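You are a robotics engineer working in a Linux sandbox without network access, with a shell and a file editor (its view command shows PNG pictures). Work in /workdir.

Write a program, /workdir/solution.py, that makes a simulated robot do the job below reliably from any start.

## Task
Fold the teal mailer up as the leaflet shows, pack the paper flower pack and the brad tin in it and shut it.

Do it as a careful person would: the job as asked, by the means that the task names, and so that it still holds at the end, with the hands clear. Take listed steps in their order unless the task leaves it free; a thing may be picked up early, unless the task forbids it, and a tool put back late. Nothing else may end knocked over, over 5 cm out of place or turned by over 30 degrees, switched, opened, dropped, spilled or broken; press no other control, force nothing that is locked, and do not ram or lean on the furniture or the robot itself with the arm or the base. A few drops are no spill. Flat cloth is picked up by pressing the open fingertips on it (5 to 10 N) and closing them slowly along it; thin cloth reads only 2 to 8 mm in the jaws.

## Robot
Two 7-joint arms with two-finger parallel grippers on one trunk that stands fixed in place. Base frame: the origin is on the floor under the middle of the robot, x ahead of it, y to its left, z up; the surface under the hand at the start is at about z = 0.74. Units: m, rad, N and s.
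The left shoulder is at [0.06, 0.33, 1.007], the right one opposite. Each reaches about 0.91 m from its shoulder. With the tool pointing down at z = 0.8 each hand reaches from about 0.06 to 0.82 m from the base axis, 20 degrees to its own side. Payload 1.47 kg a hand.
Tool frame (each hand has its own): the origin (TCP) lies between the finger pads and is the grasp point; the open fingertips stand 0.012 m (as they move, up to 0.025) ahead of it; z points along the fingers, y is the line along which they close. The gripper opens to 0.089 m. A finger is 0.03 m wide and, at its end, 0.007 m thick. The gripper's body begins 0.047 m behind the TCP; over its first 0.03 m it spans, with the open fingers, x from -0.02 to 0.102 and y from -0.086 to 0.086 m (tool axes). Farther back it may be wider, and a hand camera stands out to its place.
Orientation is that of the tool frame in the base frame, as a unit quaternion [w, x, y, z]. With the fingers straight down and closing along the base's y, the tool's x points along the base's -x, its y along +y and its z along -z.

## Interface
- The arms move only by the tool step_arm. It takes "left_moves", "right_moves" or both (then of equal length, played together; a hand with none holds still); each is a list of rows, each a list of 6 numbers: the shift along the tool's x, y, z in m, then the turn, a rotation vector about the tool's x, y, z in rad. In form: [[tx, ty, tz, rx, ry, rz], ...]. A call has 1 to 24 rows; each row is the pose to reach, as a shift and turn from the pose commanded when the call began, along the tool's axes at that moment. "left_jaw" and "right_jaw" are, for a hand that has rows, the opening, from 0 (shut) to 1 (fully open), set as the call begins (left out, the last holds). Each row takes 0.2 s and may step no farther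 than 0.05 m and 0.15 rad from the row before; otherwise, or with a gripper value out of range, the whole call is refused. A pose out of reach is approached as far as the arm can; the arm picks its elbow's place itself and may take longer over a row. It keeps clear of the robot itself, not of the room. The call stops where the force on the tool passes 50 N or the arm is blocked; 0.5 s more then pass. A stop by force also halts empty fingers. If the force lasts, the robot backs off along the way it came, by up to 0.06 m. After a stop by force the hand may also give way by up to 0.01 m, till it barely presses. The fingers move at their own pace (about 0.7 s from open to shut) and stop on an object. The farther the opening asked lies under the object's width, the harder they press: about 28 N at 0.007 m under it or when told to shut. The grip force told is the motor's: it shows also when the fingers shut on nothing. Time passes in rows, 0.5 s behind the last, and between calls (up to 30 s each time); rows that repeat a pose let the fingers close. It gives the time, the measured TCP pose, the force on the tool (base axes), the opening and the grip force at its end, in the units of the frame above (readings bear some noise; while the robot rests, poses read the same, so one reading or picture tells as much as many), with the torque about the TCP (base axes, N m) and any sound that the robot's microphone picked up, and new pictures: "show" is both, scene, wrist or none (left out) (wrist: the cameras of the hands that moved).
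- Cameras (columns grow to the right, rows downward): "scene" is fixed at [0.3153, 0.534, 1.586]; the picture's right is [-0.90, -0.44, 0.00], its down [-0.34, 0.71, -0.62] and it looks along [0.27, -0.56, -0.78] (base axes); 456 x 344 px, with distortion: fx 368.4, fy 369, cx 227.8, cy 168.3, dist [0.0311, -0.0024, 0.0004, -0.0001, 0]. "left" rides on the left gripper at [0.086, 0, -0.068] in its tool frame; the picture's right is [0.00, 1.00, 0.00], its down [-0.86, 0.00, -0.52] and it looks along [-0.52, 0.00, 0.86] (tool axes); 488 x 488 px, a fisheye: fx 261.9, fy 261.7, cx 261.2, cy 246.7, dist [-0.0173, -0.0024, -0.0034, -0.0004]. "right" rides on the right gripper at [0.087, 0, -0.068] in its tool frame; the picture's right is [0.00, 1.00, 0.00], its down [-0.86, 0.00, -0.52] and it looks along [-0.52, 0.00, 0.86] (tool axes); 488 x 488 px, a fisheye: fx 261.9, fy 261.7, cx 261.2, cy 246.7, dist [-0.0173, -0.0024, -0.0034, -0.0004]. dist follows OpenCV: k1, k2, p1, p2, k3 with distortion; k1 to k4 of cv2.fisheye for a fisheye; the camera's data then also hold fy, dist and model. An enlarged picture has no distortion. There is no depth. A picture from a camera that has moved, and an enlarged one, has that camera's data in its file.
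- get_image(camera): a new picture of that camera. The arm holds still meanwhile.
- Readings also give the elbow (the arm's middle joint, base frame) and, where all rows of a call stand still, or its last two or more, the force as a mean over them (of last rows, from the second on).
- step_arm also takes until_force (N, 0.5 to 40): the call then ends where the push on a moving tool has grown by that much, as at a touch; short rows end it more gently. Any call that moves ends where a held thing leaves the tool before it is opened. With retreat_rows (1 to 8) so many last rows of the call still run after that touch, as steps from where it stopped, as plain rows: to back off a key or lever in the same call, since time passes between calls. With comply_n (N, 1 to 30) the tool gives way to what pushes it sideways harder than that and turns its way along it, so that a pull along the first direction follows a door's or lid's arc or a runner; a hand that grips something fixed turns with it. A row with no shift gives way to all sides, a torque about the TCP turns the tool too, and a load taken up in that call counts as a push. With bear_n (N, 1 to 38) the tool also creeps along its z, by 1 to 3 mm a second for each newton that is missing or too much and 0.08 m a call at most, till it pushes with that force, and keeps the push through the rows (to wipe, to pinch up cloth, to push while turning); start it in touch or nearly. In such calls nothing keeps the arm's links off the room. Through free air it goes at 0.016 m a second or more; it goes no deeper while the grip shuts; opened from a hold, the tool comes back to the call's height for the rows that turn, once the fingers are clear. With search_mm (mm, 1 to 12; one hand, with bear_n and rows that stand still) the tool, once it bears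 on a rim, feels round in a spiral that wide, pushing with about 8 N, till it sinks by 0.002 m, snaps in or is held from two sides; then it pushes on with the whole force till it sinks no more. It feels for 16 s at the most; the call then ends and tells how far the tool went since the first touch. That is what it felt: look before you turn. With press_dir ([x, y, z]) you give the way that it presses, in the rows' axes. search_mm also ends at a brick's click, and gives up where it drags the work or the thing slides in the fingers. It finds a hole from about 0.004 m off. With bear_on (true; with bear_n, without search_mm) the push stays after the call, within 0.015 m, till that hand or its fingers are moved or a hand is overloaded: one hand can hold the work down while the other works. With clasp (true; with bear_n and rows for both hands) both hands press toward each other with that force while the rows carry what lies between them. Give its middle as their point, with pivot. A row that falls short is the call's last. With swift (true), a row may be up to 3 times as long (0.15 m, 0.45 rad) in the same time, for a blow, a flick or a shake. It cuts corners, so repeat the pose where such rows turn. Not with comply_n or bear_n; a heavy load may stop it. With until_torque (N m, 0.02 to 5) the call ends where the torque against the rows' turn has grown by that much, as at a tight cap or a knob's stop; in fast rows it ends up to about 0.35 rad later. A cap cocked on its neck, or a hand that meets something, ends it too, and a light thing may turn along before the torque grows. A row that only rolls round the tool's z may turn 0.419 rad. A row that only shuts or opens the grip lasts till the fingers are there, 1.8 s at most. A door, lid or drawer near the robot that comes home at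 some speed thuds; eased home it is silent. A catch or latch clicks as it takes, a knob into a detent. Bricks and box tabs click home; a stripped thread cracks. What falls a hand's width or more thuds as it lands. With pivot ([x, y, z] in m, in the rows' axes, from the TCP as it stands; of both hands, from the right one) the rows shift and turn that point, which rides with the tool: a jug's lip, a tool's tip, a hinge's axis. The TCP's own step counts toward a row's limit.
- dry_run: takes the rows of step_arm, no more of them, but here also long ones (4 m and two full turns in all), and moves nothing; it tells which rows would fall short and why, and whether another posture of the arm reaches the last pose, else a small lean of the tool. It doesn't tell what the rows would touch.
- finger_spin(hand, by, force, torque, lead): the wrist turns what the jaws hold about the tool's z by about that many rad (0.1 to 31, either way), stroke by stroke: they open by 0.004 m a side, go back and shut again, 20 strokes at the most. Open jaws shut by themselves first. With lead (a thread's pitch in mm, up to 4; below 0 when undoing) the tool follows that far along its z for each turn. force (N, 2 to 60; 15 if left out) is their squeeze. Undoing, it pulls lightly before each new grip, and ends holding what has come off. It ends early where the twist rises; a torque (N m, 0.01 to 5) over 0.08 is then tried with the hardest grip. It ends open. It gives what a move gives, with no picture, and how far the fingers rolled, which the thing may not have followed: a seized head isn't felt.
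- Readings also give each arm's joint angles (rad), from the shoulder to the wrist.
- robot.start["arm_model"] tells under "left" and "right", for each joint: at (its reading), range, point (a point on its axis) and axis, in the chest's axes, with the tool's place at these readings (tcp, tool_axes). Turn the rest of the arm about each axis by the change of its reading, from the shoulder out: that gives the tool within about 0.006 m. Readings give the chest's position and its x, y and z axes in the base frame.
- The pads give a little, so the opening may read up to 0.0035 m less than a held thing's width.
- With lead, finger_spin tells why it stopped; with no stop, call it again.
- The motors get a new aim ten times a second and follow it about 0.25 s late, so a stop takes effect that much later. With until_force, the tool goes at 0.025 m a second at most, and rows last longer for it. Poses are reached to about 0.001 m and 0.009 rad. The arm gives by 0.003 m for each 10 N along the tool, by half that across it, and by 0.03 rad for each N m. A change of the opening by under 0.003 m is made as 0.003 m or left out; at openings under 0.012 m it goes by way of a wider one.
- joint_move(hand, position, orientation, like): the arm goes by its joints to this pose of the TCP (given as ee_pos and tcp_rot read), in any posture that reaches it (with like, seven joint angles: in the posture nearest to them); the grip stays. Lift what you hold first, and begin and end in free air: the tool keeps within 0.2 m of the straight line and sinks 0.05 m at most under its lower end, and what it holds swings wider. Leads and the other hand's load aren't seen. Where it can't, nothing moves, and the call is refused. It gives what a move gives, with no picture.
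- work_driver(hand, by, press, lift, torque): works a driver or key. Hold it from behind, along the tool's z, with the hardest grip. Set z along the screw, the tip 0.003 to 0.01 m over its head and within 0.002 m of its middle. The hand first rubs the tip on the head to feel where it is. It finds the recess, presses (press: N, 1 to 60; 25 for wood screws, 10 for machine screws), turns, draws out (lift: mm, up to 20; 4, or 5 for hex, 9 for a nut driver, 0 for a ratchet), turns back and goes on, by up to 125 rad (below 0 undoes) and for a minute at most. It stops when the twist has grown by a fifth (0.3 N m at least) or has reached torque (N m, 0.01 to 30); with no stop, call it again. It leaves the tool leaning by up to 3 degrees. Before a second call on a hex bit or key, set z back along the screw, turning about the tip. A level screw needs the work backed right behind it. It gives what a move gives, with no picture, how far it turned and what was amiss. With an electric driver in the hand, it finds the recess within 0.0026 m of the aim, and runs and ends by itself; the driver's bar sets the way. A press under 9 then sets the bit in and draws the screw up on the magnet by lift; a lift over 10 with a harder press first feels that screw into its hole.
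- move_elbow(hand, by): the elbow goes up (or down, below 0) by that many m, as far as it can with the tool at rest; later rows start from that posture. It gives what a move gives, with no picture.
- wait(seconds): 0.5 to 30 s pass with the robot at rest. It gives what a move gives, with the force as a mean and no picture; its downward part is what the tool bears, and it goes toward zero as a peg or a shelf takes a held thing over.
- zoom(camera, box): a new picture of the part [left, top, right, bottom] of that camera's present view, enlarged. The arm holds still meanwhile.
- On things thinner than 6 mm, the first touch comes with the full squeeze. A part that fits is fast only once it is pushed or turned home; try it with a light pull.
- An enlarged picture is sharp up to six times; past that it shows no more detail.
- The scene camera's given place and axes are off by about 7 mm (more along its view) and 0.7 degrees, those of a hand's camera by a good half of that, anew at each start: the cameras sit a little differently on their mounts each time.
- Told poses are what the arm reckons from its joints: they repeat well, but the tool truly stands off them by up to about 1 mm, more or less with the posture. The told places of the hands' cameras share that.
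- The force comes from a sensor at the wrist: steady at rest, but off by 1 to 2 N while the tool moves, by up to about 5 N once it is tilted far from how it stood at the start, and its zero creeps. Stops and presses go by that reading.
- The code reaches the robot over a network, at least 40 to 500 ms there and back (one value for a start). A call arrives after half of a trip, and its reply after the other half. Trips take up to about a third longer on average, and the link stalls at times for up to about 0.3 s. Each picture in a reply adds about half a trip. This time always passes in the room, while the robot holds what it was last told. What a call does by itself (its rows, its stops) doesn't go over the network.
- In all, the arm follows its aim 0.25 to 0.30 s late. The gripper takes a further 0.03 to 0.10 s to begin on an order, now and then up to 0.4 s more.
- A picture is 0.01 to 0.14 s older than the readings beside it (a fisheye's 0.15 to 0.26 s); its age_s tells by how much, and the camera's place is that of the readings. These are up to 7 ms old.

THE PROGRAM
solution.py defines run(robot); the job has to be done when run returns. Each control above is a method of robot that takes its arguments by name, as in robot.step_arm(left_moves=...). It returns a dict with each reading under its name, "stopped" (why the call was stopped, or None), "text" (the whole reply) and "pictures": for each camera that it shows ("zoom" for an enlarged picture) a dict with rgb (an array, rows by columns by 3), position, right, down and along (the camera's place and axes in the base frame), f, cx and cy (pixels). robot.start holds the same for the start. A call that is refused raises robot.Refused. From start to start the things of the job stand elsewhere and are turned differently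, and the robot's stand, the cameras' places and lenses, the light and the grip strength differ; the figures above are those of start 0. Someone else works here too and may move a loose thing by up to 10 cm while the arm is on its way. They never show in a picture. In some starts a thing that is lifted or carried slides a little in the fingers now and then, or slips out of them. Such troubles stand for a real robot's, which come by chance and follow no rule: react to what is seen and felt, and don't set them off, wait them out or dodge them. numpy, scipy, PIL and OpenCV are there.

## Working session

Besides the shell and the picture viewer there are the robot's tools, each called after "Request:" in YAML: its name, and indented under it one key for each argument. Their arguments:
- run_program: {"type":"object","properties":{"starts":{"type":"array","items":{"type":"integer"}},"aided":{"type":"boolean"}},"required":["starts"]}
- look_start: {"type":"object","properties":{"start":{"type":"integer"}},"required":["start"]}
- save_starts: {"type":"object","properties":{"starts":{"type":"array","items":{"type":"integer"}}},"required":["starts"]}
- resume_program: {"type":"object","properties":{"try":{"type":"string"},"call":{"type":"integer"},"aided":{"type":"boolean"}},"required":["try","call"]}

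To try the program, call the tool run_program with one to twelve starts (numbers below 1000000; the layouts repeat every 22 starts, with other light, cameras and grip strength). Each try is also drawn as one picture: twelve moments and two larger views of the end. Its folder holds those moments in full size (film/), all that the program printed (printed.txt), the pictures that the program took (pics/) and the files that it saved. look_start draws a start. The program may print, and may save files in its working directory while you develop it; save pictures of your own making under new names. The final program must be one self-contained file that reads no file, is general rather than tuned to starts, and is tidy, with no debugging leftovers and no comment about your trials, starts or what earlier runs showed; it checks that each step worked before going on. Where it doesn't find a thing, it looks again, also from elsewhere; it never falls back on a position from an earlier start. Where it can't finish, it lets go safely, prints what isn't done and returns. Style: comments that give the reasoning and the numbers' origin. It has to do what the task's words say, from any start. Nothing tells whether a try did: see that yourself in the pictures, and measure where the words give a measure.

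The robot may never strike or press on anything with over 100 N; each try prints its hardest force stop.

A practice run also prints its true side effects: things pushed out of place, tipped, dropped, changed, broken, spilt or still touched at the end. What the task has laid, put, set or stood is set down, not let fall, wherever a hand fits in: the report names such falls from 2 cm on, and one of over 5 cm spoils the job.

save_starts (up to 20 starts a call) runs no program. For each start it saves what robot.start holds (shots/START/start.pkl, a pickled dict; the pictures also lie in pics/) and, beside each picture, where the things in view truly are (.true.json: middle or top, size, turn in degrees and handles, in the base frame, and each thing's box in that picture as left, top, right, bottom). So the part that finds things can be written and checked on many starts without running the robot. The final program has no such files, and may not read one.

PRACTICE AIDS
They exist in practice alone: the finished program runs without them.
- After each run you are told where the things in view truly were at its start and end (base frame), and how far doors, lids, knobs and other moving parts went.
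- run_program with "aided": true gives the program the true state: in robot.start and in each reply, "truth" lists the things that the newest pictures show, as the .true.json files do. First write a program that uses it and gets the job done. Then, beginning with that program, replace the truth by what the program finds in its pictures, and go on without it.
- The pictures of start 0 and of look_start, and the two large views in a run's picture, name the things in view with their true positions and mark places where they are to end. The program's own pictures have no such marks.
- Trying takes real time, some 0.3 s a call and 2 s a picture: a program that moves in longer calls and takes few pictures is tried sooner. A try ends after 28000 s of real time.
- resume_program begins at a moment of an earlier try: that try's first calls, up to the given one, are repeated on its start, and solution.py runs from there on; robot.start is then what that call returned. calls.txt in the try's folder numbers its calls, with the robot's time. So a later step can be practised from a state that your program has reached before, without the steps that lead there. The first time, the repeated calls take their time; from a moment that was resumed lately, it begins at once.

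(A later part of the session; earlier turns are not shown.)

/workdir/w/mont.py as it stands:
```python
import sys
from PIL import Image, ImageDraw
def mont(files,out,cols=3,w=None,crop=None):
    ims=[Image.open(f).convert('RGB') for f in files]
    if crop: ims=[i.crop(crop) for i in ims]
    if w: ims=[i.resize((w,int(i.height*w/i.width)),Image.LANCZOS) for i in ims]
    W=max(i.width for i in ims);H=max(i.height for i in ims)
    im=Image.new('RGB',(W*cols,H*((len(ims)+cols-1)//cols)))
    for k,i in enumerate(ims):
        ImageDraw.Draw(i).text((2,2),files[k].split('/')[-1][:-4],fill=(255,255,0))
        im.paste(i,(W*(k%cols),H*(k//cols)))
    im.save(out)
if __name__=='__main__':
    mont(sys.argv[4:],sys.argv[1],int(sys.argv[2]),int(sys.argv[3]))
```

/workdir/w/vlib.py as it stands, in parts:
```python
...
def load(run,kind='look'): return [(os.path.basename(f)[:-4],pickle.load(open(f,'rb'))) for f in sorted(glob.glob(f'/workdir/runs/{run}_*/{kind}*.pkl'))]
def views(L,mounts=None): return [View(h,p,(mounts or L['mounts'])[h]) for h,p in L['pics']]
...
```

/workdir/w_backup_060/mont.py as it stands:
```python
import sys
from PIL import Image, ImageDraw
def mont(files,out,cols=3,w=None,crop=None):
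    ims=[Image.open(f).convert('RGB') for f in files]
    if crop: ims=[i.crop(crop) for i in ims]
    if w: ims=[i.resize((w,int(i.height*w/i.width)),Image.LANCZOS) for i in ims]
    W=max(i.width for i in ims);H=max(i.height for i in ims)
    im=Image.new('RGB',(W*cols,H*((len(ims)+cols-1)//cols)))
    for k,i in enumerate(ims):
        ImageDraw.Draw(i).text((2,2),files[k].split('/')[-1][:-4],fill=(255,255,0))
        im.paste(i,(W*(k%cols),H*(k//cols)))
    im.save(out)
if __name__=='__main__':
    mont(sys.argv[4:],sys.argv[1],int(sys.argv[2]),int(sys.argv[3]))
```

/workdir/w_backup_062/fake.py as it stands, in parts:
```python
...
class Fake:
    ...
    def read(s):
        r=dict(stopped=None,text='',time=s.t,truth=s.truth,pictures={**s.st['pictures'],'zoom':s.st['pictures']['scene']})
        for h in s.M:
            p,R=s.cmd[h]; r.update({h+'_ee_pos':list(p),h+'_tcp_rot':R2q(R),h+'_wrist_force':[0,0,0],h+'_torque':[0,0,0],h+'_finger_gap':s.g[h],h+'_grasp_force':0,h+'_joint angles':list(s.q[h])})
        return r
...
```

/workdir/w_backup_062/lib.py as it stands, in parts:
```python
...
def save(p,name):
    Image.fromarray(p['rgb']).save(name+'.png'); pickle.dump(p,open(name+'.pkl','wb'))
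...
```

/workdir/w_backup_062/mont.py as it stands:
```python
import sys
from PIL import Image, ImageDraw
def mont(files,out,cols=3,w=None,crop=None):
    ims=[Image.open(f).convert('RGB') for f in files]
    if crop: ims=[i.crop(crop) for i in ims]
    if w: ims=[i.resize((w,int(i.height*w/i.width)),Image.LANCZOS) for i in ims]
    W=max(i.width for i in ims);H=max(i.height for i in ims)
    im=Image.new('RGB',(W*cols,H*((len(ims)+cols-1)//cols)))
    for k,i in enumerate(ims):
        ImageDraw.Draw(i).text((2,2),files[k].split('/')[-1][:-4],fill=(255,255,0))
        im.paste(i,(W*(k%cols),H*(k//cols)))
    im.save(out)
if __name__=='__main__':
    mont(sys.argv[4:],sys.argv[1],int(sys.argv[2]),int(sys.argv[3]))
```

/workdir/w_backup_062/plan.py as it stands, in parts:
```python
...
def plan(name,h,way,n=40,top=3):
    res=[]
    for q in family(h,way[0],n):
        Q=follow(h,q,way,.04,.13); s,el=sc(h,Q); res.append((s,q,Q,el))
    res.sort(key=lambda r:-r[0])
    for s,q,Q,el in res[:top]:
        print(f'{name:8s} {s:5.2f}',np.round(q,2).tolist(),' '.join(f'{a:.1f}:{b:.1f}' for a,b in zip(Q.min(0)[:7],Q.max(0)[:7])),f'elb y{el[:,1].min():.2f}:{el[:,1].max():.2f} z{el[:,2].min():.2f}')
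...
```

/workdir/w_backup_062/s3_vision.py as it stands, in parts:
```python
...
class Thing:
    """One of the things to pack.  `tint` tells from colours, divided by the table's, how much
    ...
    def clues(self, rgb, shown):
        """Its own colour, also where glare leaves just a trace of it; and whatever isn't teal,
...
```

```bash
cd /workdir && sed -n 380,700p w/s5_task.py; cat w/dev.py w/build.sh w/pr.sh w/p_roll.py w/t_fit.py w/lg.sh
```

```text
        """In the mailer and, if it is to be pushed aside there, far enough."""
        place = self.place_in_tray(thing)
        return place is not None and (thing.slot <= DROP or place[1] > thing.slot - 6)

    def packed(self, thing):
        """Look into the mailer from just over the top of its upright flap."""
        hand = "left" if thing.slot > 0 else "right"
        over = frame_of(self.shape) @ thing_grip(15, 2 * thing.slot, 0, 235, 0)
        thing.place = thing.find(self.views_from({hand: over}, "down"), TABLE_Z + CARD, self.edge)
        self.arms.park([hand])
        return self.in_slot(thing)

    # -- Front and back wall ----------------------------------------------------------------

    def bring_to_edge(self):
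        """Friction alone doesn't move the blank truly, so two shut tips, down on the table, cage
        it by opposite corners and carry it."""
        way = self.way_to(self.station("edge"))
        for thing in self.things:
            self.set_aside(thing, way + [{**self.shape, **self.station("fold")}])
        self.look(())
        # The blank lags by the cage's play.
        goal = self.station("edge")
        goal["x"] += np.clip(goal["x"] - self.shape["x"], -3, 3)
        way = self.way_to(goal)

        def corners(end, clearance, heights):
            return {hand: corner_pose(hand, end * SIDE[hand], clearance, heights[hand])
                    for hand in HANDS}

        def level(z):
            return dict.fromkeys(HANDS, z)

        def strain(end):
            tips = {hand: (frame_of(self.shape) @ pose)[:2, 3]
                    for hand, pose in corners(end, 6, level(0)).items()}
            return max(np.linalg.norm(tip - SHOULDER[hand])
                       + 1000 * (tip[0] < self.edge + 5) for hand, tip in tips.items())

        def go(clearance, heights, **options):
            self.move({hand: [pose] for hand, pose in corners(end, clearance, heights).items()},
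                      **options)

        end = min((1, -1), key=strain)
        self.travel(corners(end, 6, level(40)), "far", 0)
        go(6, level(7), until_force=5)
        # The arms stand off their told places by up to 1, so each feels for the table itself.
        heights = {}
        for hand, pose in corners(end, 6, level(-6)).items():
            self.arms.touch(hand, frame_of(self.shape) @ pose)
            heights[hand] = apply(self.arms.tcp(hand), TIP * Z)[2] - TABLE_Z - 0.3
            if heights[hand] > CARD / 2:
                raise Miss(f"the {hand} hand has come down on the card")
            self.lift_off(hand, 7)
        go(6, heights, step=4)
        # Squeezed, the card would slip under a tip: the cage has play till it has come to rest.
        go(2, heights, step=3)
        self.arms.move({hand: [frame_of(shape) @ pose for shape in way]
                        for hand, pose in corners(end, 2, heights).items()}, step=5)
        self.shape = way[-1]
        go(1, heights, step=1)
        go(3, level(30), step=10)
        self.look(())

    def raise_front_wall(self):
        """The right hand pins the floor.  The left one scoops up the overhanging wall, pinches it
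        and bends it as far as its flat ears allow."""
        for _ in range(TRIES):
            if not self.is_at(self.station("edge")):
                self.bring_to_edge()
        if not self.is_at(self.station("edge")):
            raise Miss("the blank isn't at the table's edge")
        pin_axes = tilted("right", 15, X)
        self.pin("right", vec(15, -45, CARD), pin_axes, "far", 22)
        below = shift(z=-8) @ scoop("left", 0, 50)
        self.travel({"left": shift(-25, 0, 70) @ below}, "fork", 50)
        self.move({"left": [shift(x=-25) @ below, below]}, until_force=6)
        self.move({"left": [scoop("left", fold, 50) for fold in sweep(0, 45, 5)]}, step=6)
        for gap in (36, 22, 10):
            self.move({"left": [scoop("left", 45, gap)]}, jaws={"left": gap}, dwell=1)
        self.move({"left": [scoop("left", 45, CARD)]}, jaws={"left": 0}, dwell=3)
        self.check_gap("left", CARD)
        self.move({"left": [wall_grip("left", fold, **FORK) for fold in sweep(45, 90, 7)]})
        # The arms give a little under the scoop's thrust; a new grip takes that strain out.
        for gap in (13, 0):
            self.arms.set_jaws({"left": gap})
        self.check_gap("left", CARD)
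        self.unpin("right", [tool(vec(15, -200, 120), pin_axes)])
        self.move({"left": [wall_grip("left", fold, **FORK)
                            for fold in np.r_[sweep(90, 125, 7), sweep(125, 90, 7)]]})
        self.release_front_wall("left", FORK, "swing")

    def grip_front_wall(self, hand, grip, posture):
        fold, pitch = self.shape["front wall"], self.shape["pitch"]
        self.pinch(hand, wall_grip(hand, fold, pitch=pitch, **grip), posture, 36, 80)
        self.move({hand: [wall_grip(hand, fold + k * (90 - fold), pitch=(1 - k) * pitch, **grip)
                          for k in np.linspace(0, 1, 8)]}, step=15)
        self.shape.update({"front wall": 90, "pitch": 0})

    def carry(self, hand, grip, place):
        self.shape.update(place)
        self.move({hand: [wall_grip(hand, 90, **grip)]}, step=10)

    def release_front_wall(self, hand, grip, station):
        """Ease the wall back to where it rests, so that it doesn't snap from the fingers."""
        self.carry(hand, grip, self.station(station))
        self.move({hand: [wall_grip(hand, fold, **grip) for fold in sweep(90, 70, 7)]})
        self.unpinch(hand)
        self.shape["front wall"] = 68

    def recentre(self):
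        """Bring the mailer back, if it has been moved after its walls were locked."""
        if not self.is_at(self.station("fold"), (15, 25, 8)):
            hand = "left" if self.shape["y"] > 0 else "right"
            self.grip_front_wall(hand, VISE, "vise")
            self.bring_back(hand)

    def bring_back(self, hand):
        self.carry(hand, VISE, self.station("fold"))
        self.unpinch(hand)
        self.look(())

    def raise_back_wall(self):
        """With the flap pinned, the floor is swung over onto the lid by its front wall, which
        unfolds meanwhile to spare the wrist.  Bent by 143, the back wall then rests at about 65.
        The swing needs the elbow far out, and the room has space for that on the left."""
        self.grip_front_wall("left", SWING, "swing")
        self.carry("left", SWING, self.station("swing"))
        pin_axes = tilted("right", 15, -Y)
        self.pin("right", vec(248, -35, CARD), pin_axes, "far", 12)

        def swing(first, last):
            self.move({"left": [wall_grip("left", 90 - 58 * pitch / 140, pitch=pitch, **SWING)
                                for pitch in sweep(first, last, 5)]}, step=15)

        swing(0, 143)
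        swing(143, 80)
        self.unpin("right", [tool(vec(*point), pin_axes)
                             for point in ((248, -200, 60), (100, -260, 150))])
        swing(80, 0)
        self.shape.update({"back wall": 65, "lid": 2})
        self.release_front_wall("left", SWING, "fold")

    # -- Ears and sides -----------------------------------------------------------------------

    def fold_ears(self, hand):
        """Each ear is swept almost onto its wall, from where it springs back to about 95."""
        holder = OTHER[hand]
        self.grip_front_wall(holder, VISE, "vise")
        self.carry(holder, VISE, self.station("fold"))
        self.travel({hand: ear_pose(hand, 95, 180, 60)}, "side", 0)
        for end, u, most in ((1, 95, 170), (-1, -75, 165)):
            self.move({hand: [ear_pose(hand, u, 170), ear_pose(hand, u, 122)]}, step=12)
            self.move({hand: [ear_push(hand, end, fold) for fold in sweep(-10, most, 9)]}, step=8)
            self.move({hand: [ear_push(hand, end, fold) for fold in sweep(most, 70, 12)]
                       + [ear_pose(hand, end * 25, 170, 45)]}, step=15)
        self.shape.update({"back wall": 62, **dict.fromkeys(ears(hand), 95)})
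        self.release_front_wall(holder, VISE, "fold")

    def square_walls(self, hand):
        """This hand rights the back wall and wedges both walls; the other one then leaves the
        front wall and pinches the far ears together, which holds the walls up."""
        holder = OTHER[hand]
        self.grip_front_wall(holder, VISE, "vise")
        self.carry(holder, VISE, self.station("fold"))
        lean = 90 - self.shape["back wall"]
        self.travel({hand: shift(x=-20) @ wedge_pose(hand, lean, 100)}, "down", 0)
        self.move({hand: [wedge_pose(hand, lean, 66)]}, until_force=6)
        last = 1.5 + self.wall_trim
        wedged = shift(z=-2) @ wedge_pose(hand, last, rock=4.5)
        self.move({hand: [wedge_pose(hand, angle) for angle in sweep(lean, last, 5)] + [wedged]},
                  step=3)
        self.unpinch(holder, 80)
        self.pinch(holder, side_grip(holder), "down", 40, 80)
        self.move({hand: [shift(z=32) @ wedged, shift(-20, 80 * SIDE[hand], 72) @ wedged]}, step=20)
        self.shape.update(dict.fromkeys(WALLS, 88))
        self.arms.travel({hand: viewpoint(hand)}, "side", WIDE_OPEN)
        error = self.back_wall_error()
        if abs(error) > 2.7:
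            self.wall_trim = np.clip(self.wall_trim + error, -4, 4)
            raise Miss(f"the back wall stands {error:.0f} degrees off")

    def fold_side(self, hand):
        holder = OTHER[hand]
        self.arms.heard = ""
        first = self.shape[strip(holder)[0]] < 78
        if first:
            self.square_walls(hand)
        else:
            self.recentre()
            self.pinch(holder, side_grip(holder), "down", 30, 80, TOP + CARD)

        def tipped(lift):
            """The holder tips the mailer about its own side, to make room under the strip."""
            return turn(X, SIDE[hand] * lift, (0, SIDE[holder] * FLOOR_V, 0)) @ side_grip(holder)

        def under(k):
            """From 14 below the tipped strip (k = 0) to holding it at 50, the floor level (1)."""
            return shift(z=14 * (k - 1)) @ strip_push(hand, 15 + 35 * k, 0, 45, 62, 15 * (1 - k))

        shares = np.linspace(0, 1, 11)
        self.travel({hand: shift(0, SIDE[hand] * 50, 84) @ under(0)}, "roll", ROLL_GAP)
        self.move({holder: [tipped(lift) for lift in (5, 10, 15)]})
        self.move({hand: [shift(y=SIDE[hand] * 45) @ under(0), under(0)]}, step=12)
        self.move({holder: [tipped(15 * (1 - k)) for k in shares],
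                   hand: [under(k) for k in shares]})
        self.shape.update(zip(strip(hand), (44, 7, 6)))     # each of its hinges yields a little
        if first and abs(self.back_wall_error(WALLS + strip(hand)[:1])) > 4:
            raise Miss("the ears have slid in the jaws")

        # The outer wall comes up, then the inner wall goes over till the jaws straddle both.
        self.move({hand: [strip_push(hand, 50 + 40 * k, 0, 45, 62 - 17 * k) for k in shares]
                   + [strip_push(hand, 90, 45 * k, 45 - 9 * k, 45 - 7 * k) for k in shares]
                   + [strip_push(hand, 90, 45 + 45 * k, 36 - 9 * k, 38 - 8 * k) for k in shares]})
        self.move({hand: [roll_pose(hand, 90.2, z, tilt, ROLL_GAP, -1)
                          for z, tilt in ((44, 24), (34, 14), (24, 4), (8, 0))]}, step=3)
        self.shape.update(dict.fromkeys(strip(hand), 90))
        # Gripped this low, the tabs are squeezed across the floor to their slots.
        for gap in (26, 18, 10, 0):
            self.move({hand: [roll_pose(hand, 90, 8, 0, max(gap + 2, 9), -1)]},
                      jaws={hand: gap}, step=3, dwell=2)
        self.arms.set_jaws({hand: 24}, dwell=1)
        self.lift_off(hand, 70)
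        # The wall's top stands at 64 and gives; sent to 53, the tip presses it level with 17 N,
        # which clicks the tabs home.
        self.arms.set_jaws({hand: 0}, dwell=2)
        for depth in (53.5, 52):
            self.move({hand: [roll_pose(hand, 82, z, 0, 0, 0) for z in (66, depth)]}, step=3)
            self.move({hand: [roll_pose(hand, 85, 90, 0, 0, 0)]}, step=10)
            if self.arms.heard.count("click") >= 2:
                break
        self.unpinch(holder, 80)

    # -- Lid ----------------------------------------------------------------------------------

    def crease_flap(self):
        """The left hand holds the lid by its wing.  Bent by 100, the flap rests at about 50."""
        self.recentre()
        lid = Lid(self.shape)
        self.pinch("left", lid.wing_grip("left", self.shape["left wing"], lid.lean), "wing")
        self.pinch("right", lid.flap_grip("right", self.shape["flap"]), "flap")
        folds = np.r_[sweep(self.shape["flap"], 100, 7), sweep(100, 52, 7)]
        self.move({"right": [lid.flap_grip("right", fold) for fold in folds]})
        self.unpinch("right")
        self.unpinch("left")
        self.shape["flap"] = 50

    def lower_lid(self, lid):
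        """Both hands fold the wings in and lower the lid by them as far as the fingers fit."""
        for hand in HANDS:
            self.pinch(hand, lid.wing_grip(hand, self.shape[hand + " wing"], lid.lean), "wing")
        self.move({hand: [lid.wing_grip(hand, (1 - k) * self.shape[hand + " wing"] + k * 92,
                                        (1 - k) * lid.lean) for k in np.linspace(0, 1, 16)]
                   + [lid.wing_grip(hand, 92, lean) for lean in sweep(0, 54, 5)]
                   + [lid.wing_grip(hand, 88, 54)] for hand in HANDS})
        self.shape.update({"lid": 53, "left wing": 88, "right wing": 88})

    def leave_wing(self, hand, lid):
        beside = shift(y=3 * SIDE[hand]) @ lid.wing_grip(hand, 88, 54)
        away = shift(y=47 * SIDE[hand]) @ backed(beside, 42)
        self.move({hand: [beside]}, jaws={hand: 22}, dwell=1)
        self.move({hand: [backed(beside, 42), away, shift(z=70) @ away]}, step=12)
        self.arms.resync(hand)

    def tuck_flap(self):
        """Let go now, the lid would spring up again and the flap's 4 N would push the mailer away.
        So the right hand braces both before the left one leaves its wing for the flap."""
        lid = Lid(self.shape)
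        wings_out = lid.lean < 35
        if wings_out:
            self.lower_lid(lid)
            self.leave_wing("right", lid)
        braced = lid.brace("right", 56)
        self.travel({"right": shift(25, 0, 40) @ braced}, "side", lid.BRACE_GAP)
        self.move({"right": [shift(5, 0, 12) @ braced, braced]}, step=6)
        # Lean of the lid, and lean, fold and reach for the tip on the flap.  The tip keeps
        # sliding toward the hinge, for then its friction holds the lid up against the brace.
        # The flap passes over the front wall at a lean of 56 and is inside it from 60 on.
        stages = ((56, 53, 50, 51), (56, 53, 66, 48), (56, 53, 82, 46), (56, 53, 98, 44),
                  (56, 53, 113, 42), (61, 59, 112, 41), (67, 65, 109, 33), (73, 71, 104, 24))
        ready = lid.flap_push("left", *stages[0][1:], clearance=30)
        if wings_out:
            self.leave_wing("left", lid)
            self.move({"left": [ready]}, jaws={"left": 0})
        else:
            self.travel({"left": ready}, "wing", 0)
        self.move({"left": [lid.flap_push("left", *stage[1:]) for stage in stages],
                   "right": [lid.brace("right", stage[0]) for stage in stages]}, step=5)
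        clear = lid.flap_push("left", *stages[-1][1:], clearance=30)
        self.move({"left": [clear, shift(0, 120, 60) @ clear]}, step=20)
        self.move({"right": [shift(12, 0, 40) @ lid.brace("right", stages[-1][0])]}, step=8)
        self.shape.update({"lid": 66, "flap": 105})

    def shut_lid(self):
        """Pressed 3 below its place, which is about 10 N, the lid lies on the walls."""
        lid = Lid(self.shape)
        self.travel({"right": shift(z=25) @ lid.press("right", lid.lean)}, "far", 0)
        self.move({"right": [lid.press("right", lean) for lean in sweep(lid.lean, 90, 6)]
                   + [shift(z=-3) @ lid.press("right", 90)]}, step=3)
        self.lift_off("right", 60)
        self.shape.update({"lid": 180 - self.shape["back wall"], "flap": 90})


def run(robot):
    job = Job(robot)
    try:
        job.run()
    except (Failure, Miss) as trouble:
        job.give_up(trouble)


# ======================= development only =======================
import pickle, sys, time as _time
CHEAT = False
_print = print
def print(*a, loud=False):
    with open('dev.txt', 'a') as fh: _print(*a, file=fh)
    if not str(a[0]).startswith(('[', '  ')): _print(f'[{SPY.n}]', *a)
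FROM = None      # name of the step to begin with when resuming
UNTIL = None
np.set_printoptions(precision=1, suppress=True, linewidth=200)
TN = {'tuck flap': 'flap', 'left lid wing': 'left wing', 'right lid wing': 'right wing'}
short = lambda k: ''.join(w[0] for w in k.split()).upper() if ' ' in k else k


class Spy:
    def __init__(s, robot):
        s.r = robot; s.Refused = robot.Refused; s.start = robot.start; s.n = 0; s.T = {}; s.fresh = set(); s.note(robot.start)
        s.pics = []
    def note(s, r):
        t = r.get('truth')
        if t:
            for x in (t['things'] if isinstance(t, dict) else t):
                k = x['name'].replace('teal mailer ', ''); k = TN.get(k, k); s.T[k] = x; s.fresh.add(k)
    def __getattr__(s, name):
        def call(**k):
            if name != 'get_image': s.fresh = set()
            r = getattr(s.r, name)(**k); s.n += 1; s.note(r)
            if name == 'get_image': s.pics.append((k['camera'], r['pictures'][k['camera']]))
            else:
                f = sys._getframe(); o = []
                while f:
                    if f.f_code.co_filename == __file__ and f.f_code.co_name not in ('call', '_call', 'run', '<lambda>', 'move'): o.append(f.f_code.co_name[:12])
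                    f = f.f_back
                job = s.job; out = f'{s.n} {name[0]} ' + '>'.join([x for i,x in enumerate(o) if x not in o[:i]][:2][::-1])
                F = frame_of(job.shape) if job.shape else np.eye(4)
                for h in HANDS:
                    if h + '_moves' in k or k.get('hand') == h or np.abs(r[h + '_wrist_force']).max() > 4:
                        w, x, y, z = r[h + '_tcp_rot']; T = rigid(Rotation.from_quat([x, y, z, w]).as_matrix(), 1000 * np.array(r[h + '_ee_pos']))
                        out += f" {h[0].upper()}{apply(np.linalg.inv(F) @ T, TIP * Z)} F{np.array(r[h + '_wrist_force'])} g{1000 * r[h + '_finger_gap']:.1f} e{np.linalg.norm((T - job.arms.aim[h])[:3, 3]):.1f}"
                        if name == 'joint_move': out += f" q{np.round(r[h + '_joint angles'], 2).tolist()}"
                x = [l for l in r['text'].split('\n') if not l.startswith(('left_', 'right_', 'chest', 'time', 'taken', 'stops so')) and l.strip() and 'joints allow' not in l]
                if x: out += ' | ' + ' '.join(x)[:200]
                if s.fresh: out += ' || ' + s.brief()
                with open('log.txt', 'a') as fh: fh.write(' '.join(out.split()).replace('[ ', '[').replace(' ]', ']') + '\n')
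            return r
        return call
    def brief(s):
        m = s.T.get('teal mailer'); o = ''
        if 'teal mailer' in s.fresh: o = f"M({1000*m['centre'][0]:.0f},{1000*m['centre'][1]:.0f},{wrap(m['yaw']+90):.0f},t{m['tilt']}) "
        return o + ' '.join(f"{short(k)}={v['now']:.0f}" for k, v in s.T.items() if k in s.fresh and abs(v.get('now', 0)) > .9)
    def shape(s, old):
        m = s.T['teal mailer']; out = dict(old)
        out.update(x=1000 * m['centre'][0], y=1000 * m['centre'][1], yaw=wrap(m['yaw'] + 90))
        for pair in ('outer wall', 'wall top', 'back ear'):
            a, b = 'left ' + pair, 'right ' + pair
            if a in s.fresh and b in s.fresh and pair == 'outer wall':
                d = np.array(s.T[a]['pivot']) - s.T[b]['pivot']; out['yaw'] = np.degrees(np.arctan2(d[1], d[0])) - 90
        for k in out:
            if k in s.fresh and 'now' in s.T[k]: out[k] = s.T[k]['now']
        return out


class DevJob(Job):
    def record(s, kind, before, joints=()):
        spy = s.arms.robot; true = spy.shape(s.shape) if spy.T else None
        pickle.dump(dict(kind=kind, pics=spy.pics, before=before, after=s.shape, true=true, T=spy.T, fresh=spy.fresh, joints=joints, mounts=s.mounts, edge=s.edge), open(f'look{spy.n:03d}.pkl', 'wb')); spy.pics = []
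        names = PLACE + tuple(joints)
        if true: print(f'[{spy.n}] {kind}', ' '.join(f"{short(k)}={true[k]:.0f}({s.shape[k] - true[k]:+.1f}{'' if k in spy.fresh or k in PLACE else '?'})" for k in names))
        else: print(f'[{spy.n}] {kind}', ' '.join(f"{short(k)}={s.shape[k]:.1f}" for k in names))
        if CHEAT and true: s.shape = true
    def survey(s):
        if FROM is None:
            super().survey(); s.record('survey', None); T = s.arms.robot.T
            print('  edge', s.edge, s.mounts, [(t.place, t.name in T and T[t.name]['centre'][:2], t.name in T and T[t.name]['yaw']) for t in s.things])
        else:
            st = pickle.loads(STATE); s.shape, s.edge, s.mounts = st['shape'], st['edge'], st['mounts']
            for t, p in zip(s.things, st['places']): t.place = p
    def look(s, joints):
        before = dict(s.shape)
        try: super().look(joints)
        except Failure:
            if not (CHEAT and s.arms.robot.T): raise
            print('  LOST')
        finally: s.record('look', before, joints)
    def back_wall_error(s, *a):
        before = dict(s.shape); e = super().back_wall_error(*a); s.shape['back wall'] = 88 + e
        s.record('wall', before, WALLS[1:]); s.shape = before
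        return e
    def steps(s):
        on = FROM is None
        for step in super().steps():
            on = on or step[0] == FROM
            if not on: continue
            print(f'[{s.arms.robot.n}] == {step[0]}')
            pickle.dump(dict(shape={k: float(v) for k, v in s.shape.items()}, edge=s.edge, mounts=s.mounts, places=[t.place for t in s.things], n=s.arms.robot.n), open(f"state_{step[0].replace(' ', '_')}.pkl", 'wb'))
            yield step
            if step[0] == UNTIL: return


_find = Thing.find
def _find_logged(thing, views, z, edge):
    p = _find(thing, views, z, edge); spy = SPY; t = spy.T.get(thing.name)
    if len(spy.pics) <= 2:
        pickle.dump(dict(kind='thing', name=thing.name, pics=spy.pics, T=spy.T, fresh=spy.fresh, mounts=spy.job.mounts, z=z), open(f'thing{spy.n:03d}.pkl', 'wb')); spy.pics = []
    true = t and vec(1000 * t['centre'][0], 1000 * t['centre'][1], wrap(t['yaw'], 180))
    print(f'[{spy.n}]   {thing.name}', p, '' if t is None or p is None else (p - true) * (1, 1, thing.oblong))
    return true if CHEAT and t and thing.name in spy.fresh else p
Thing.find = _find_logged


def run(robot):
    global SPY
    SPY = Spy(robot); job = SPY.job = DevJob(SPY)
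    try: job.run(); print('ALL DONE', SPY.n)
    except (Failure, Miss) as trouble:
        job.steps = lambda: Job.steps(job); job.give_up(trouble)


def run_probe(robot):
    global SPY
    SPY = Spy(robot); job = SPY.job = DevJob(SPY); job.survey()
    try: probe(job)
    except (Failure, Miss) as trouble: print(f"Not done: {trouble}")
#!/bin/bash
# build.sh            -> final program ; build.sh dev [K=V ...] -> with logging ; RUN=dir FROM=step resumes
cd /workdir; cat w/s1_core.py w/s2_mailer.py w/s3_vision.py w/s4_poses.py w/s5_task.py > solution.py
if [ "$1" = dev ]; then cat w/dev.py >> solution.py; shift; for kv in "$@"; do echo "$kv" >> solution.py; done
if [ -n "$FROM" ]; then python3 - >> solution.py <<P
import glob,pickle,sys
b=open(glob.glob('/workdir/runs/${RUN}*')[0]+'/state_'+'$FROM'.replace(' ','_')+'.pkl','rb').read()
print('FROM =',repr('$FROM')); print('STATE =',repr(b)); print('resume at',pickle.loads(b)['n'],file=sys.stderr)
P
fi; fi
echo "$POST" >> solution.py; [ -z "$POST" ] && sed -i '$ d' solution.py
python3 -m py_compile solution.py
#!/bin/bash
# pr.sh probe.py K=V...  (RUN, FROM in env)
cd /workdir; p=$1; shift; w/build.sh dev "CHEAT=False" "run=run_probe" "$@"; cat $p >> solution.py


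def probe(job):
    job.shape.update(job.station('fold')); job.shape.update({'front wall':88,'back wall':88,'pitch':0,'right outer wall':0,'right wall top':0,'right inner wall':0})
    job.arms.holding.add('left'); job.square_walls=lambda h: None; job.back_wall_error=lambda *a: 0
    job.fold_side('right'); print('heard', job.arms.heard); job.look(WALLS+strip('right'))
from vlib import *
def show(s,names): return ' '.join(f"{''.join(w[0] for w in k.split()).upper() if ' ' in k else k}={s[k]:.1f}" for k in names)
for f in sys.argv[1:]:
    L=pickle.load(open(f,'rb')); V=views(L)[:2]; J=L['joints']; N=PLACE+tuple(J)
    print(f,len(L['pics'])); print(' before',show(L['before'],N)); print(' true  ',show(L['true'],N), [k for k in L['fresh'] if 'wall' in k or k=='lid'])
    r=rough_fit(V,L['before'],J); print(' rough ',show(r,N)); s,m=fine_fit(V,r,J); print(' fine  ',show(s,N),round(m,2))
    r=rough_fit(V,L['before'],JOINTS); s,m=fine_fit(V,r,JOINTS); print(' all   ',show(s,PLACE+JOINTS),round(m,2))
    s,m=fine_fit(V,{**L['true'],'pitch':0,'back wall':67,'front wall':61},J); print(' fromtr',show(s,N),round(m,2))
#!/bin/bash
# lg.sh [from to] : log lines of the newest run (or RUN=nnn) without the travel calls
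cd /workdir; d=$(ls -dt runs/${RUN}*/ | head -1); echo $d
if [ -z "$1" ]; then cut -c1-250 $d/dev.txt; else awk -v a=$1 -v b=$2 '$1>=a && $1<=b' $d/log.txt | if [ -z "$ALL" ]; then grep -v -E '^[0-9]+ [sj] ([a-z_>]*travel|travel>_change_post|[a-z_]*>park) [^|]*(\|\| .*)?$'; else cat; fi | cut -c1-${W:-200}; fi
```

```bash
cd /workdir && w/build.sh && cat w/vlib.py w/t_things.py && ls runs/064_start202 && cat runs/064_start202/dev.txt | cut -c1-250
```

```text
import sys,pickle,glob,os
exec(''.join(open(f'/workdir/w/{f}.py').read() for f in ('s1_core','s2_mailer','s3_vision','s4_poses','s5_task')))
np.set_printoptions(precision=1,suppress=True,linewidth=200)
def load(run,kind='look'): return [(os.path.basename(f)[:-4],pickle.load(open(f,'rb'))) for f in sorted(glob.glob(f'/workdir/runs/{run}_*/{kind}*.pkl'))]
def views(L,mounts=None): return [View(h,p,(mounts or L['mounts'])[h]) for h,p in L['pics']]
def true_mounts(Ls,skip=()):
    m={h:np.array(v) for h,v in Ls[0]['mounts'].items()}
    for h in HANDS:
        V=[(v,L['true']) for L in Ls for v in views(L,m) if v.hand==h]
        for reach in (6,4,3,3):
            for v,_ in V: v.remount(m[h])
            M=[match_edges(v,s,reach) for v,s in V]; P=[outline_points(s) for _,s in V]
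            def mis(x):
                o=[]
                for (v,s),(i,n,p,_),pts in zip(V,M,P): v.remount(x); o.append((v.project(pts[i])*n).sum(1)-p)
                return np.concatenate(o)
            e=mis(m[h]); J=np.array([(mis(m[h]+.01*d)-e)/.01 for d in np.eye(6)]+[-np.ones(len(e))]).T; c=np.zeros(7)
            for t in (2,1,.7):
                w=1/(1+((e+J@c)/t)**2)**2; c=-np.linalg.solve(J.T*w@J+1e-3*np.eye(7),J.T*w@e)
            m[h]=m[h]+c[:6]
        print(h,np.round(m[h],2).tolist(),'edge bias px',round(c[6],2),'rms',round(np.sqrt((w*(e+J@c)**2).sum()/w.sum()),2),'survey',np.round(Ls[0]['mounts'][h],2).tolist())
    return m
import json
from PIL import Image
def show(s,names): return ' '.join(f"{''.join(w[0] for w in k.split()).upper() if ' ' in k else k}={s[k]:.1f}" for k in names)
def pic(d,name):
    j=json.load(open(f'{d}/pics/{name}.json')); j['rgb']=np.array(Image.open(f'{d}/pics/{name}.png').convert('RGB')); return j
def pics(d): return sorted(os.path.basename(f)[:-4] for f in glob.glob(d+'/pics/*.png') if not os.path.basename(f).startswith('000'))
def V_(d,names,m): return [View(n.split('_')[1],pic(d,n),m[n.split('_')[1]]) for n in names]
def replay_survey(d):
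    P=pics(d); m={h:np.zeros(6) for h in HANDS}; V=V_(d,P[:4],m); s=find_blank(V[:2],740); s,match=fine_fit(V,s,(),m); return s,m,find_table_edge(V[:2],s)
exec(open('/workdir/w/vlib.py').read())
import json,time,re
exec(re.search(r'EDGE ?=.*?\]',open('/workdir/w/kfake.py').read(),re.S).group(0))
TH={t.name:t for t in (Thing("paper flower pack", 75, 46, pink, 0, 41),Thing("brad tin", 49, 49, gold, 0.86, -18))}
_m=cv2.minMaxLoc
S=[]
def mm(a):
    r=_m(a); S.append((r[1],sys._getframe(1).f_locals['doubt'],sys._getframe(1).f_locals['spot'])); return r
cv2.minMaxLoc=mm
def err(th,V,z,t,edge=335):
    S.clear(); p=th.find(V,z,edge); c=1000*vec(*t['centre'][:2])
    sc='%.2f/%.2f'%(max([s-d for s,d,q in S if np.linalg.norm(q-c)<35]+[0]),max([s-d for s,d,q in S if np.linalg.norm(q-c)>=35]+[0]))
    if p is None: return 'None '+sc
    e=p-vec(1000*t['centre'][0],1000*t['centre'][1],t['yaw']); e[2]=wrap(e[2],180)*th.oblong; return f'{e} {sc}'
for run in sys.argv[1:]:
    if run=='shots':
        for n in range(22):
            st=pickle.load(open(f'/workdir/shots/{n}/start.pkl','rb')); T={}
            for f in glob.glob(f'/workdir/shots/{n}/pics/*.true.json'):
                j=json.load(open(f))
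                for x in (j['things'] if isinstance(j,dict) else j): T[x['name']]=x
            V=[View(h,st['pictures'][h],np.zeros(6)) for h in HANDS]
            print(n,*[err(th,V,740,T[k],EDGE[n]) if k in T else '?' for k,th in TH.items()],end=' | ' if n%2==0 else '\n')
        continue
    for name,L in load(run,'thing'):
        t0=time.time(); print(run,name,L['name'][-4:],err(TH[L['name']],views(L)[-1:],L['z'],L['T'][L['name']]),round(time.time()-t0,1))
calls.txt
dev.txt
film
film.png
log.txt
look016.pkl
look032.pkl
look053.pkl
look074.pkl
look095.pkl
pics
printed.txt
solution.py
state_front_wall_up.pkl
thing021.pkl
thing037.pkl
thing042.pkl
thing058.pkl
thing063.pkl
thing079.pkl
thing084.pkl
[16]   paper flower pack [610.1 231.6 -54. ] [-1.9  1.6  0. ]
[16]   brad tin [ 638.8 -379.6    0. ] [-0.2 -3.6  0. ]
[16] survey x=553(-1.3) y=-62(+0.0) yaw=-14(+0.1)
  edge 432.0 {'left': array([  2.9,   2.7, -11.8,  -0. ,   0. ,  -0.2]), 'right': array([-1.3,  0.4, -6.9, -0.4,  0.3, -0.1])} [(array([610.1, 231.6, -54. ]), [0.612, 0.23], 126.0), (array([ 638.8, -379.6,    0. ]), [0.639, -0.376], -65.0)]
[16] == front wall up
[21]   paper flower pack None 
front wall up: the paper flower pack isn't where it was
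[32] look x=553(-1.2) y=-62(+0.1) yaw=-14(+0.1) FW=0(+0.8)
[37]   paper flower pack [614.7 228.  -54. ] [ 2.7 -2.   0. ]
[42]   paper flower pack None 
front wall up: the paper flower pack isn't where it was
[53] look x=553(-1.0) y=-62(-0.1) yaw=-14(+0.1) FW=0(+0.4)
[58]   paper flower pack [615.1 227.6 -54. ] [ 3.1 -2.4  0. ]
[63]   paper flower pack None 
front wall up: the paper flower pack isn't where it was
[74] look x=553(-1.0) y=-62(+0.0) yaw=-14(+0.1) FW=0(+1.0)
[79]   paper flower pack [616.1 227.9 -56. ] [ 4.1 -2.1 -2. ]
[84]   paper flower pack None 
front wall up: the paper flower pack isn't where it was
[95] look x=553(-1.2) y=-62(+0.2) yaw=-14(+0.1) FW=0(+0.6)
Stopped, because 4 tries at 'front wall up' didn't work.  Not done: front wall up, back wall up, left ears in, right ears in, right side wall locked, left side wall locked, paper flower pack packed, brad tin packed, flap creased, flap tucked in, lid 
```

```bash
cd /workdir/w && python3 t_things.py 064 2>&1 | head -60; cat > /tmp/v1.py <<'E'
exec(open('/workdir/w/vlib.py').read())
L=pickle.load(open('/workdir/runs/064_start202/thing021.pkl','rb'))
v=views(L)[-1]
th=Thing("paper flower pack", 75, 46, pink, 0, 41)
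xs, ys, level = np.arange(432, 830.0), np.arange(0, 500.0), 749
rgb,shown=v.plan(v.rgb,xs,ys,level)
ims=[np.uint8(cv2.resize(v.rgb,(398,398)))]+[np.uint8(rgb*shown[...,None])]
for e,*_ in list(th.clues(rgb,shown))[::2]:
    ims.append(np.uint8(np.repeat(np.clip(e,0,1)[...,None],3,2)*255))
Image.fromarray(np.vstack([np.hstack([np.pad(ims[0],((0,0),(0,102),(0,0))),ims[1]]),np.hstack(ims[2:4])])).save('/workdir/w/a.png')
E
python3 /tmp/v1.py
```

```text
064 thing021 pack [ 1.8 -2.4 -1. ] 1.00/0.00 0.3
064 thing023 pack [ 2.3 -1.8 -1. ] 0.99/0.00 0.3
064 thing036  tin [-1.5 -0.8 -0. ] 0.88/0.00 0.1
064 thing038  tin [-2.8 -0.8 -0. ] 0.91/0.00 0.1
064 thing370 pack [-2.3 -1.   0. ] 0.99/0.00 0.3
064 thing372 pack [-2.8 -0.5  0. ] 1.00/0.00 0.3
064 thing397 pack [-0.5  1.9  0. ] 0.98/0.14 0.5
064 thing403  tin [-3.8  0.5 -0. ] 0.88/0.00 0.1
064 thing405  tin [-1.8 -0.7 -0. ] 0.91/0.00 0.1
064 thing428  tin [-2.1 -1.2  0. ] 0.67/0.42 0.1
064 thing021 pack [ 10.6 -18.6 -78. ] 0.57/0.00 0.3
064 thing037 pack None 0.53/0.00 0.4
064 thing042 pack None 0.40/0.00 0.3
064 thing058 pack None 0.53/0.00 0.3
064 thing063 pack [ 10.9 -23.4 -76. ] 0.61/0.00 0.3
064 thing079 pack None 0.33/0.00 0.3
064 thing084 pack None 0.47/0.00 0.3
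064 thing021 pack [-2.6 -1.8 -1. ] 0.99/0.00 0.3
064 thing023 pack [-2.5 -1.2 -1. ] 0.99/0.23 0.5
064 thing036  tin [-1.1 -1.1  0. ] 0.88/0.00 0.1
064 thing038  tin [-0.5 -1.9  0. ] 0.92/0.00 0.1
064 thing021 pack [ 4.6 -2.8 -1. ] 1.00/0.00 0.3
064 thing023 pack [ 4.  -2.9 -1. ] 0.99/0.33 0.6
064 thing021 pack [-3.3  0.  -1. ] 0.99/0.00 0.3
064 thing023 pack [-3.5  0.3  1. ] 1.00/0.00 0.3
064 thing353 pack [-2.5  0.3  0. ] 1.00/0.00 0.3
064 thing355 pack [-2.4  0.9  0. ] 0.99/0.00 0.3
064 thing380 pack [-3.4  1.5  0. ] 0.97/0.00 0.4
064 thing386  tin [-1.7  0.9 -0. ] 0.93/0.00 0.1
064 thing388  tin [-0.9  0.7 -0. ] 0.94/0.00 0.1
064 thing411  tin [-2.1  0.3  0. ] 0.71/0.43 0.1
```

View /workdir/w/a.png

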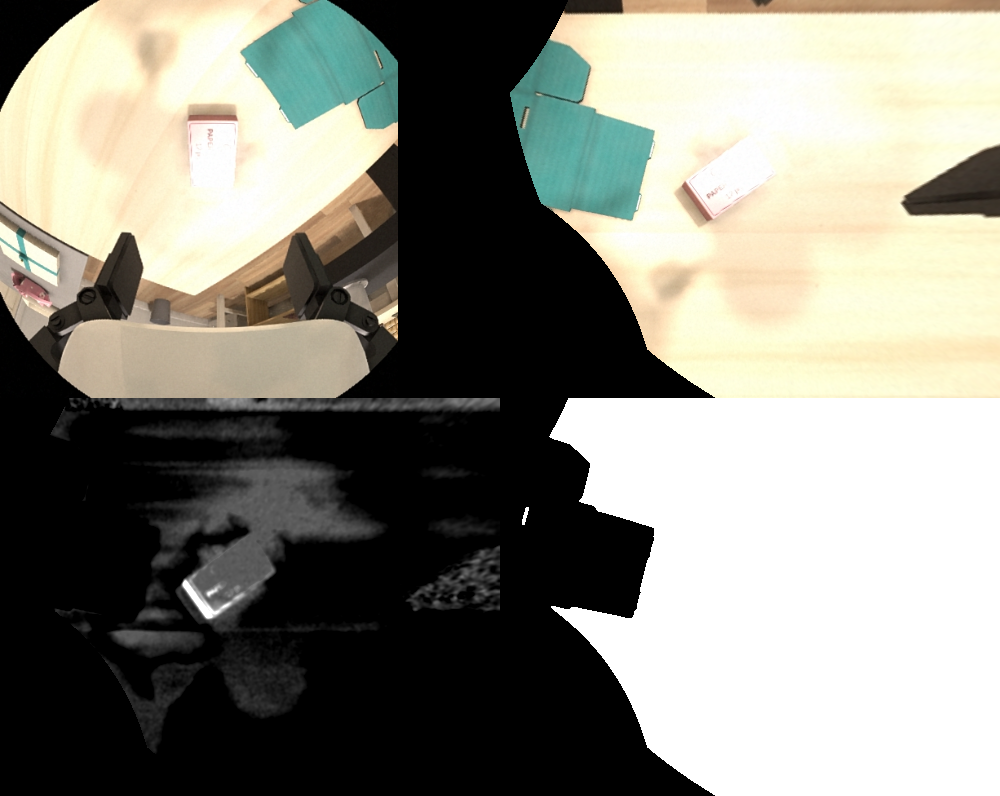

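```bash
cd /workdir && ls runs/064_start202/pics | grep png | head -30; d=runs/064_start202/pics; python3 w/mont.py w/a.png 3 400 $d/000_left.png $(ls $d/*.png | grep -v 000_ | head -8)
```

```text
000_left.png
000_right.png
000_scene.png
009_left.png
010_right.png
019_left.png
020_right.png
026_left.png
039_left.png
040_right.png
047_left.png
053_left.png
066_left.png
067_right.png
074_left.png
080_left.png
092_left.png
093_right.png
100_left.png
106_left.png
118_left.png
119_right.png
```

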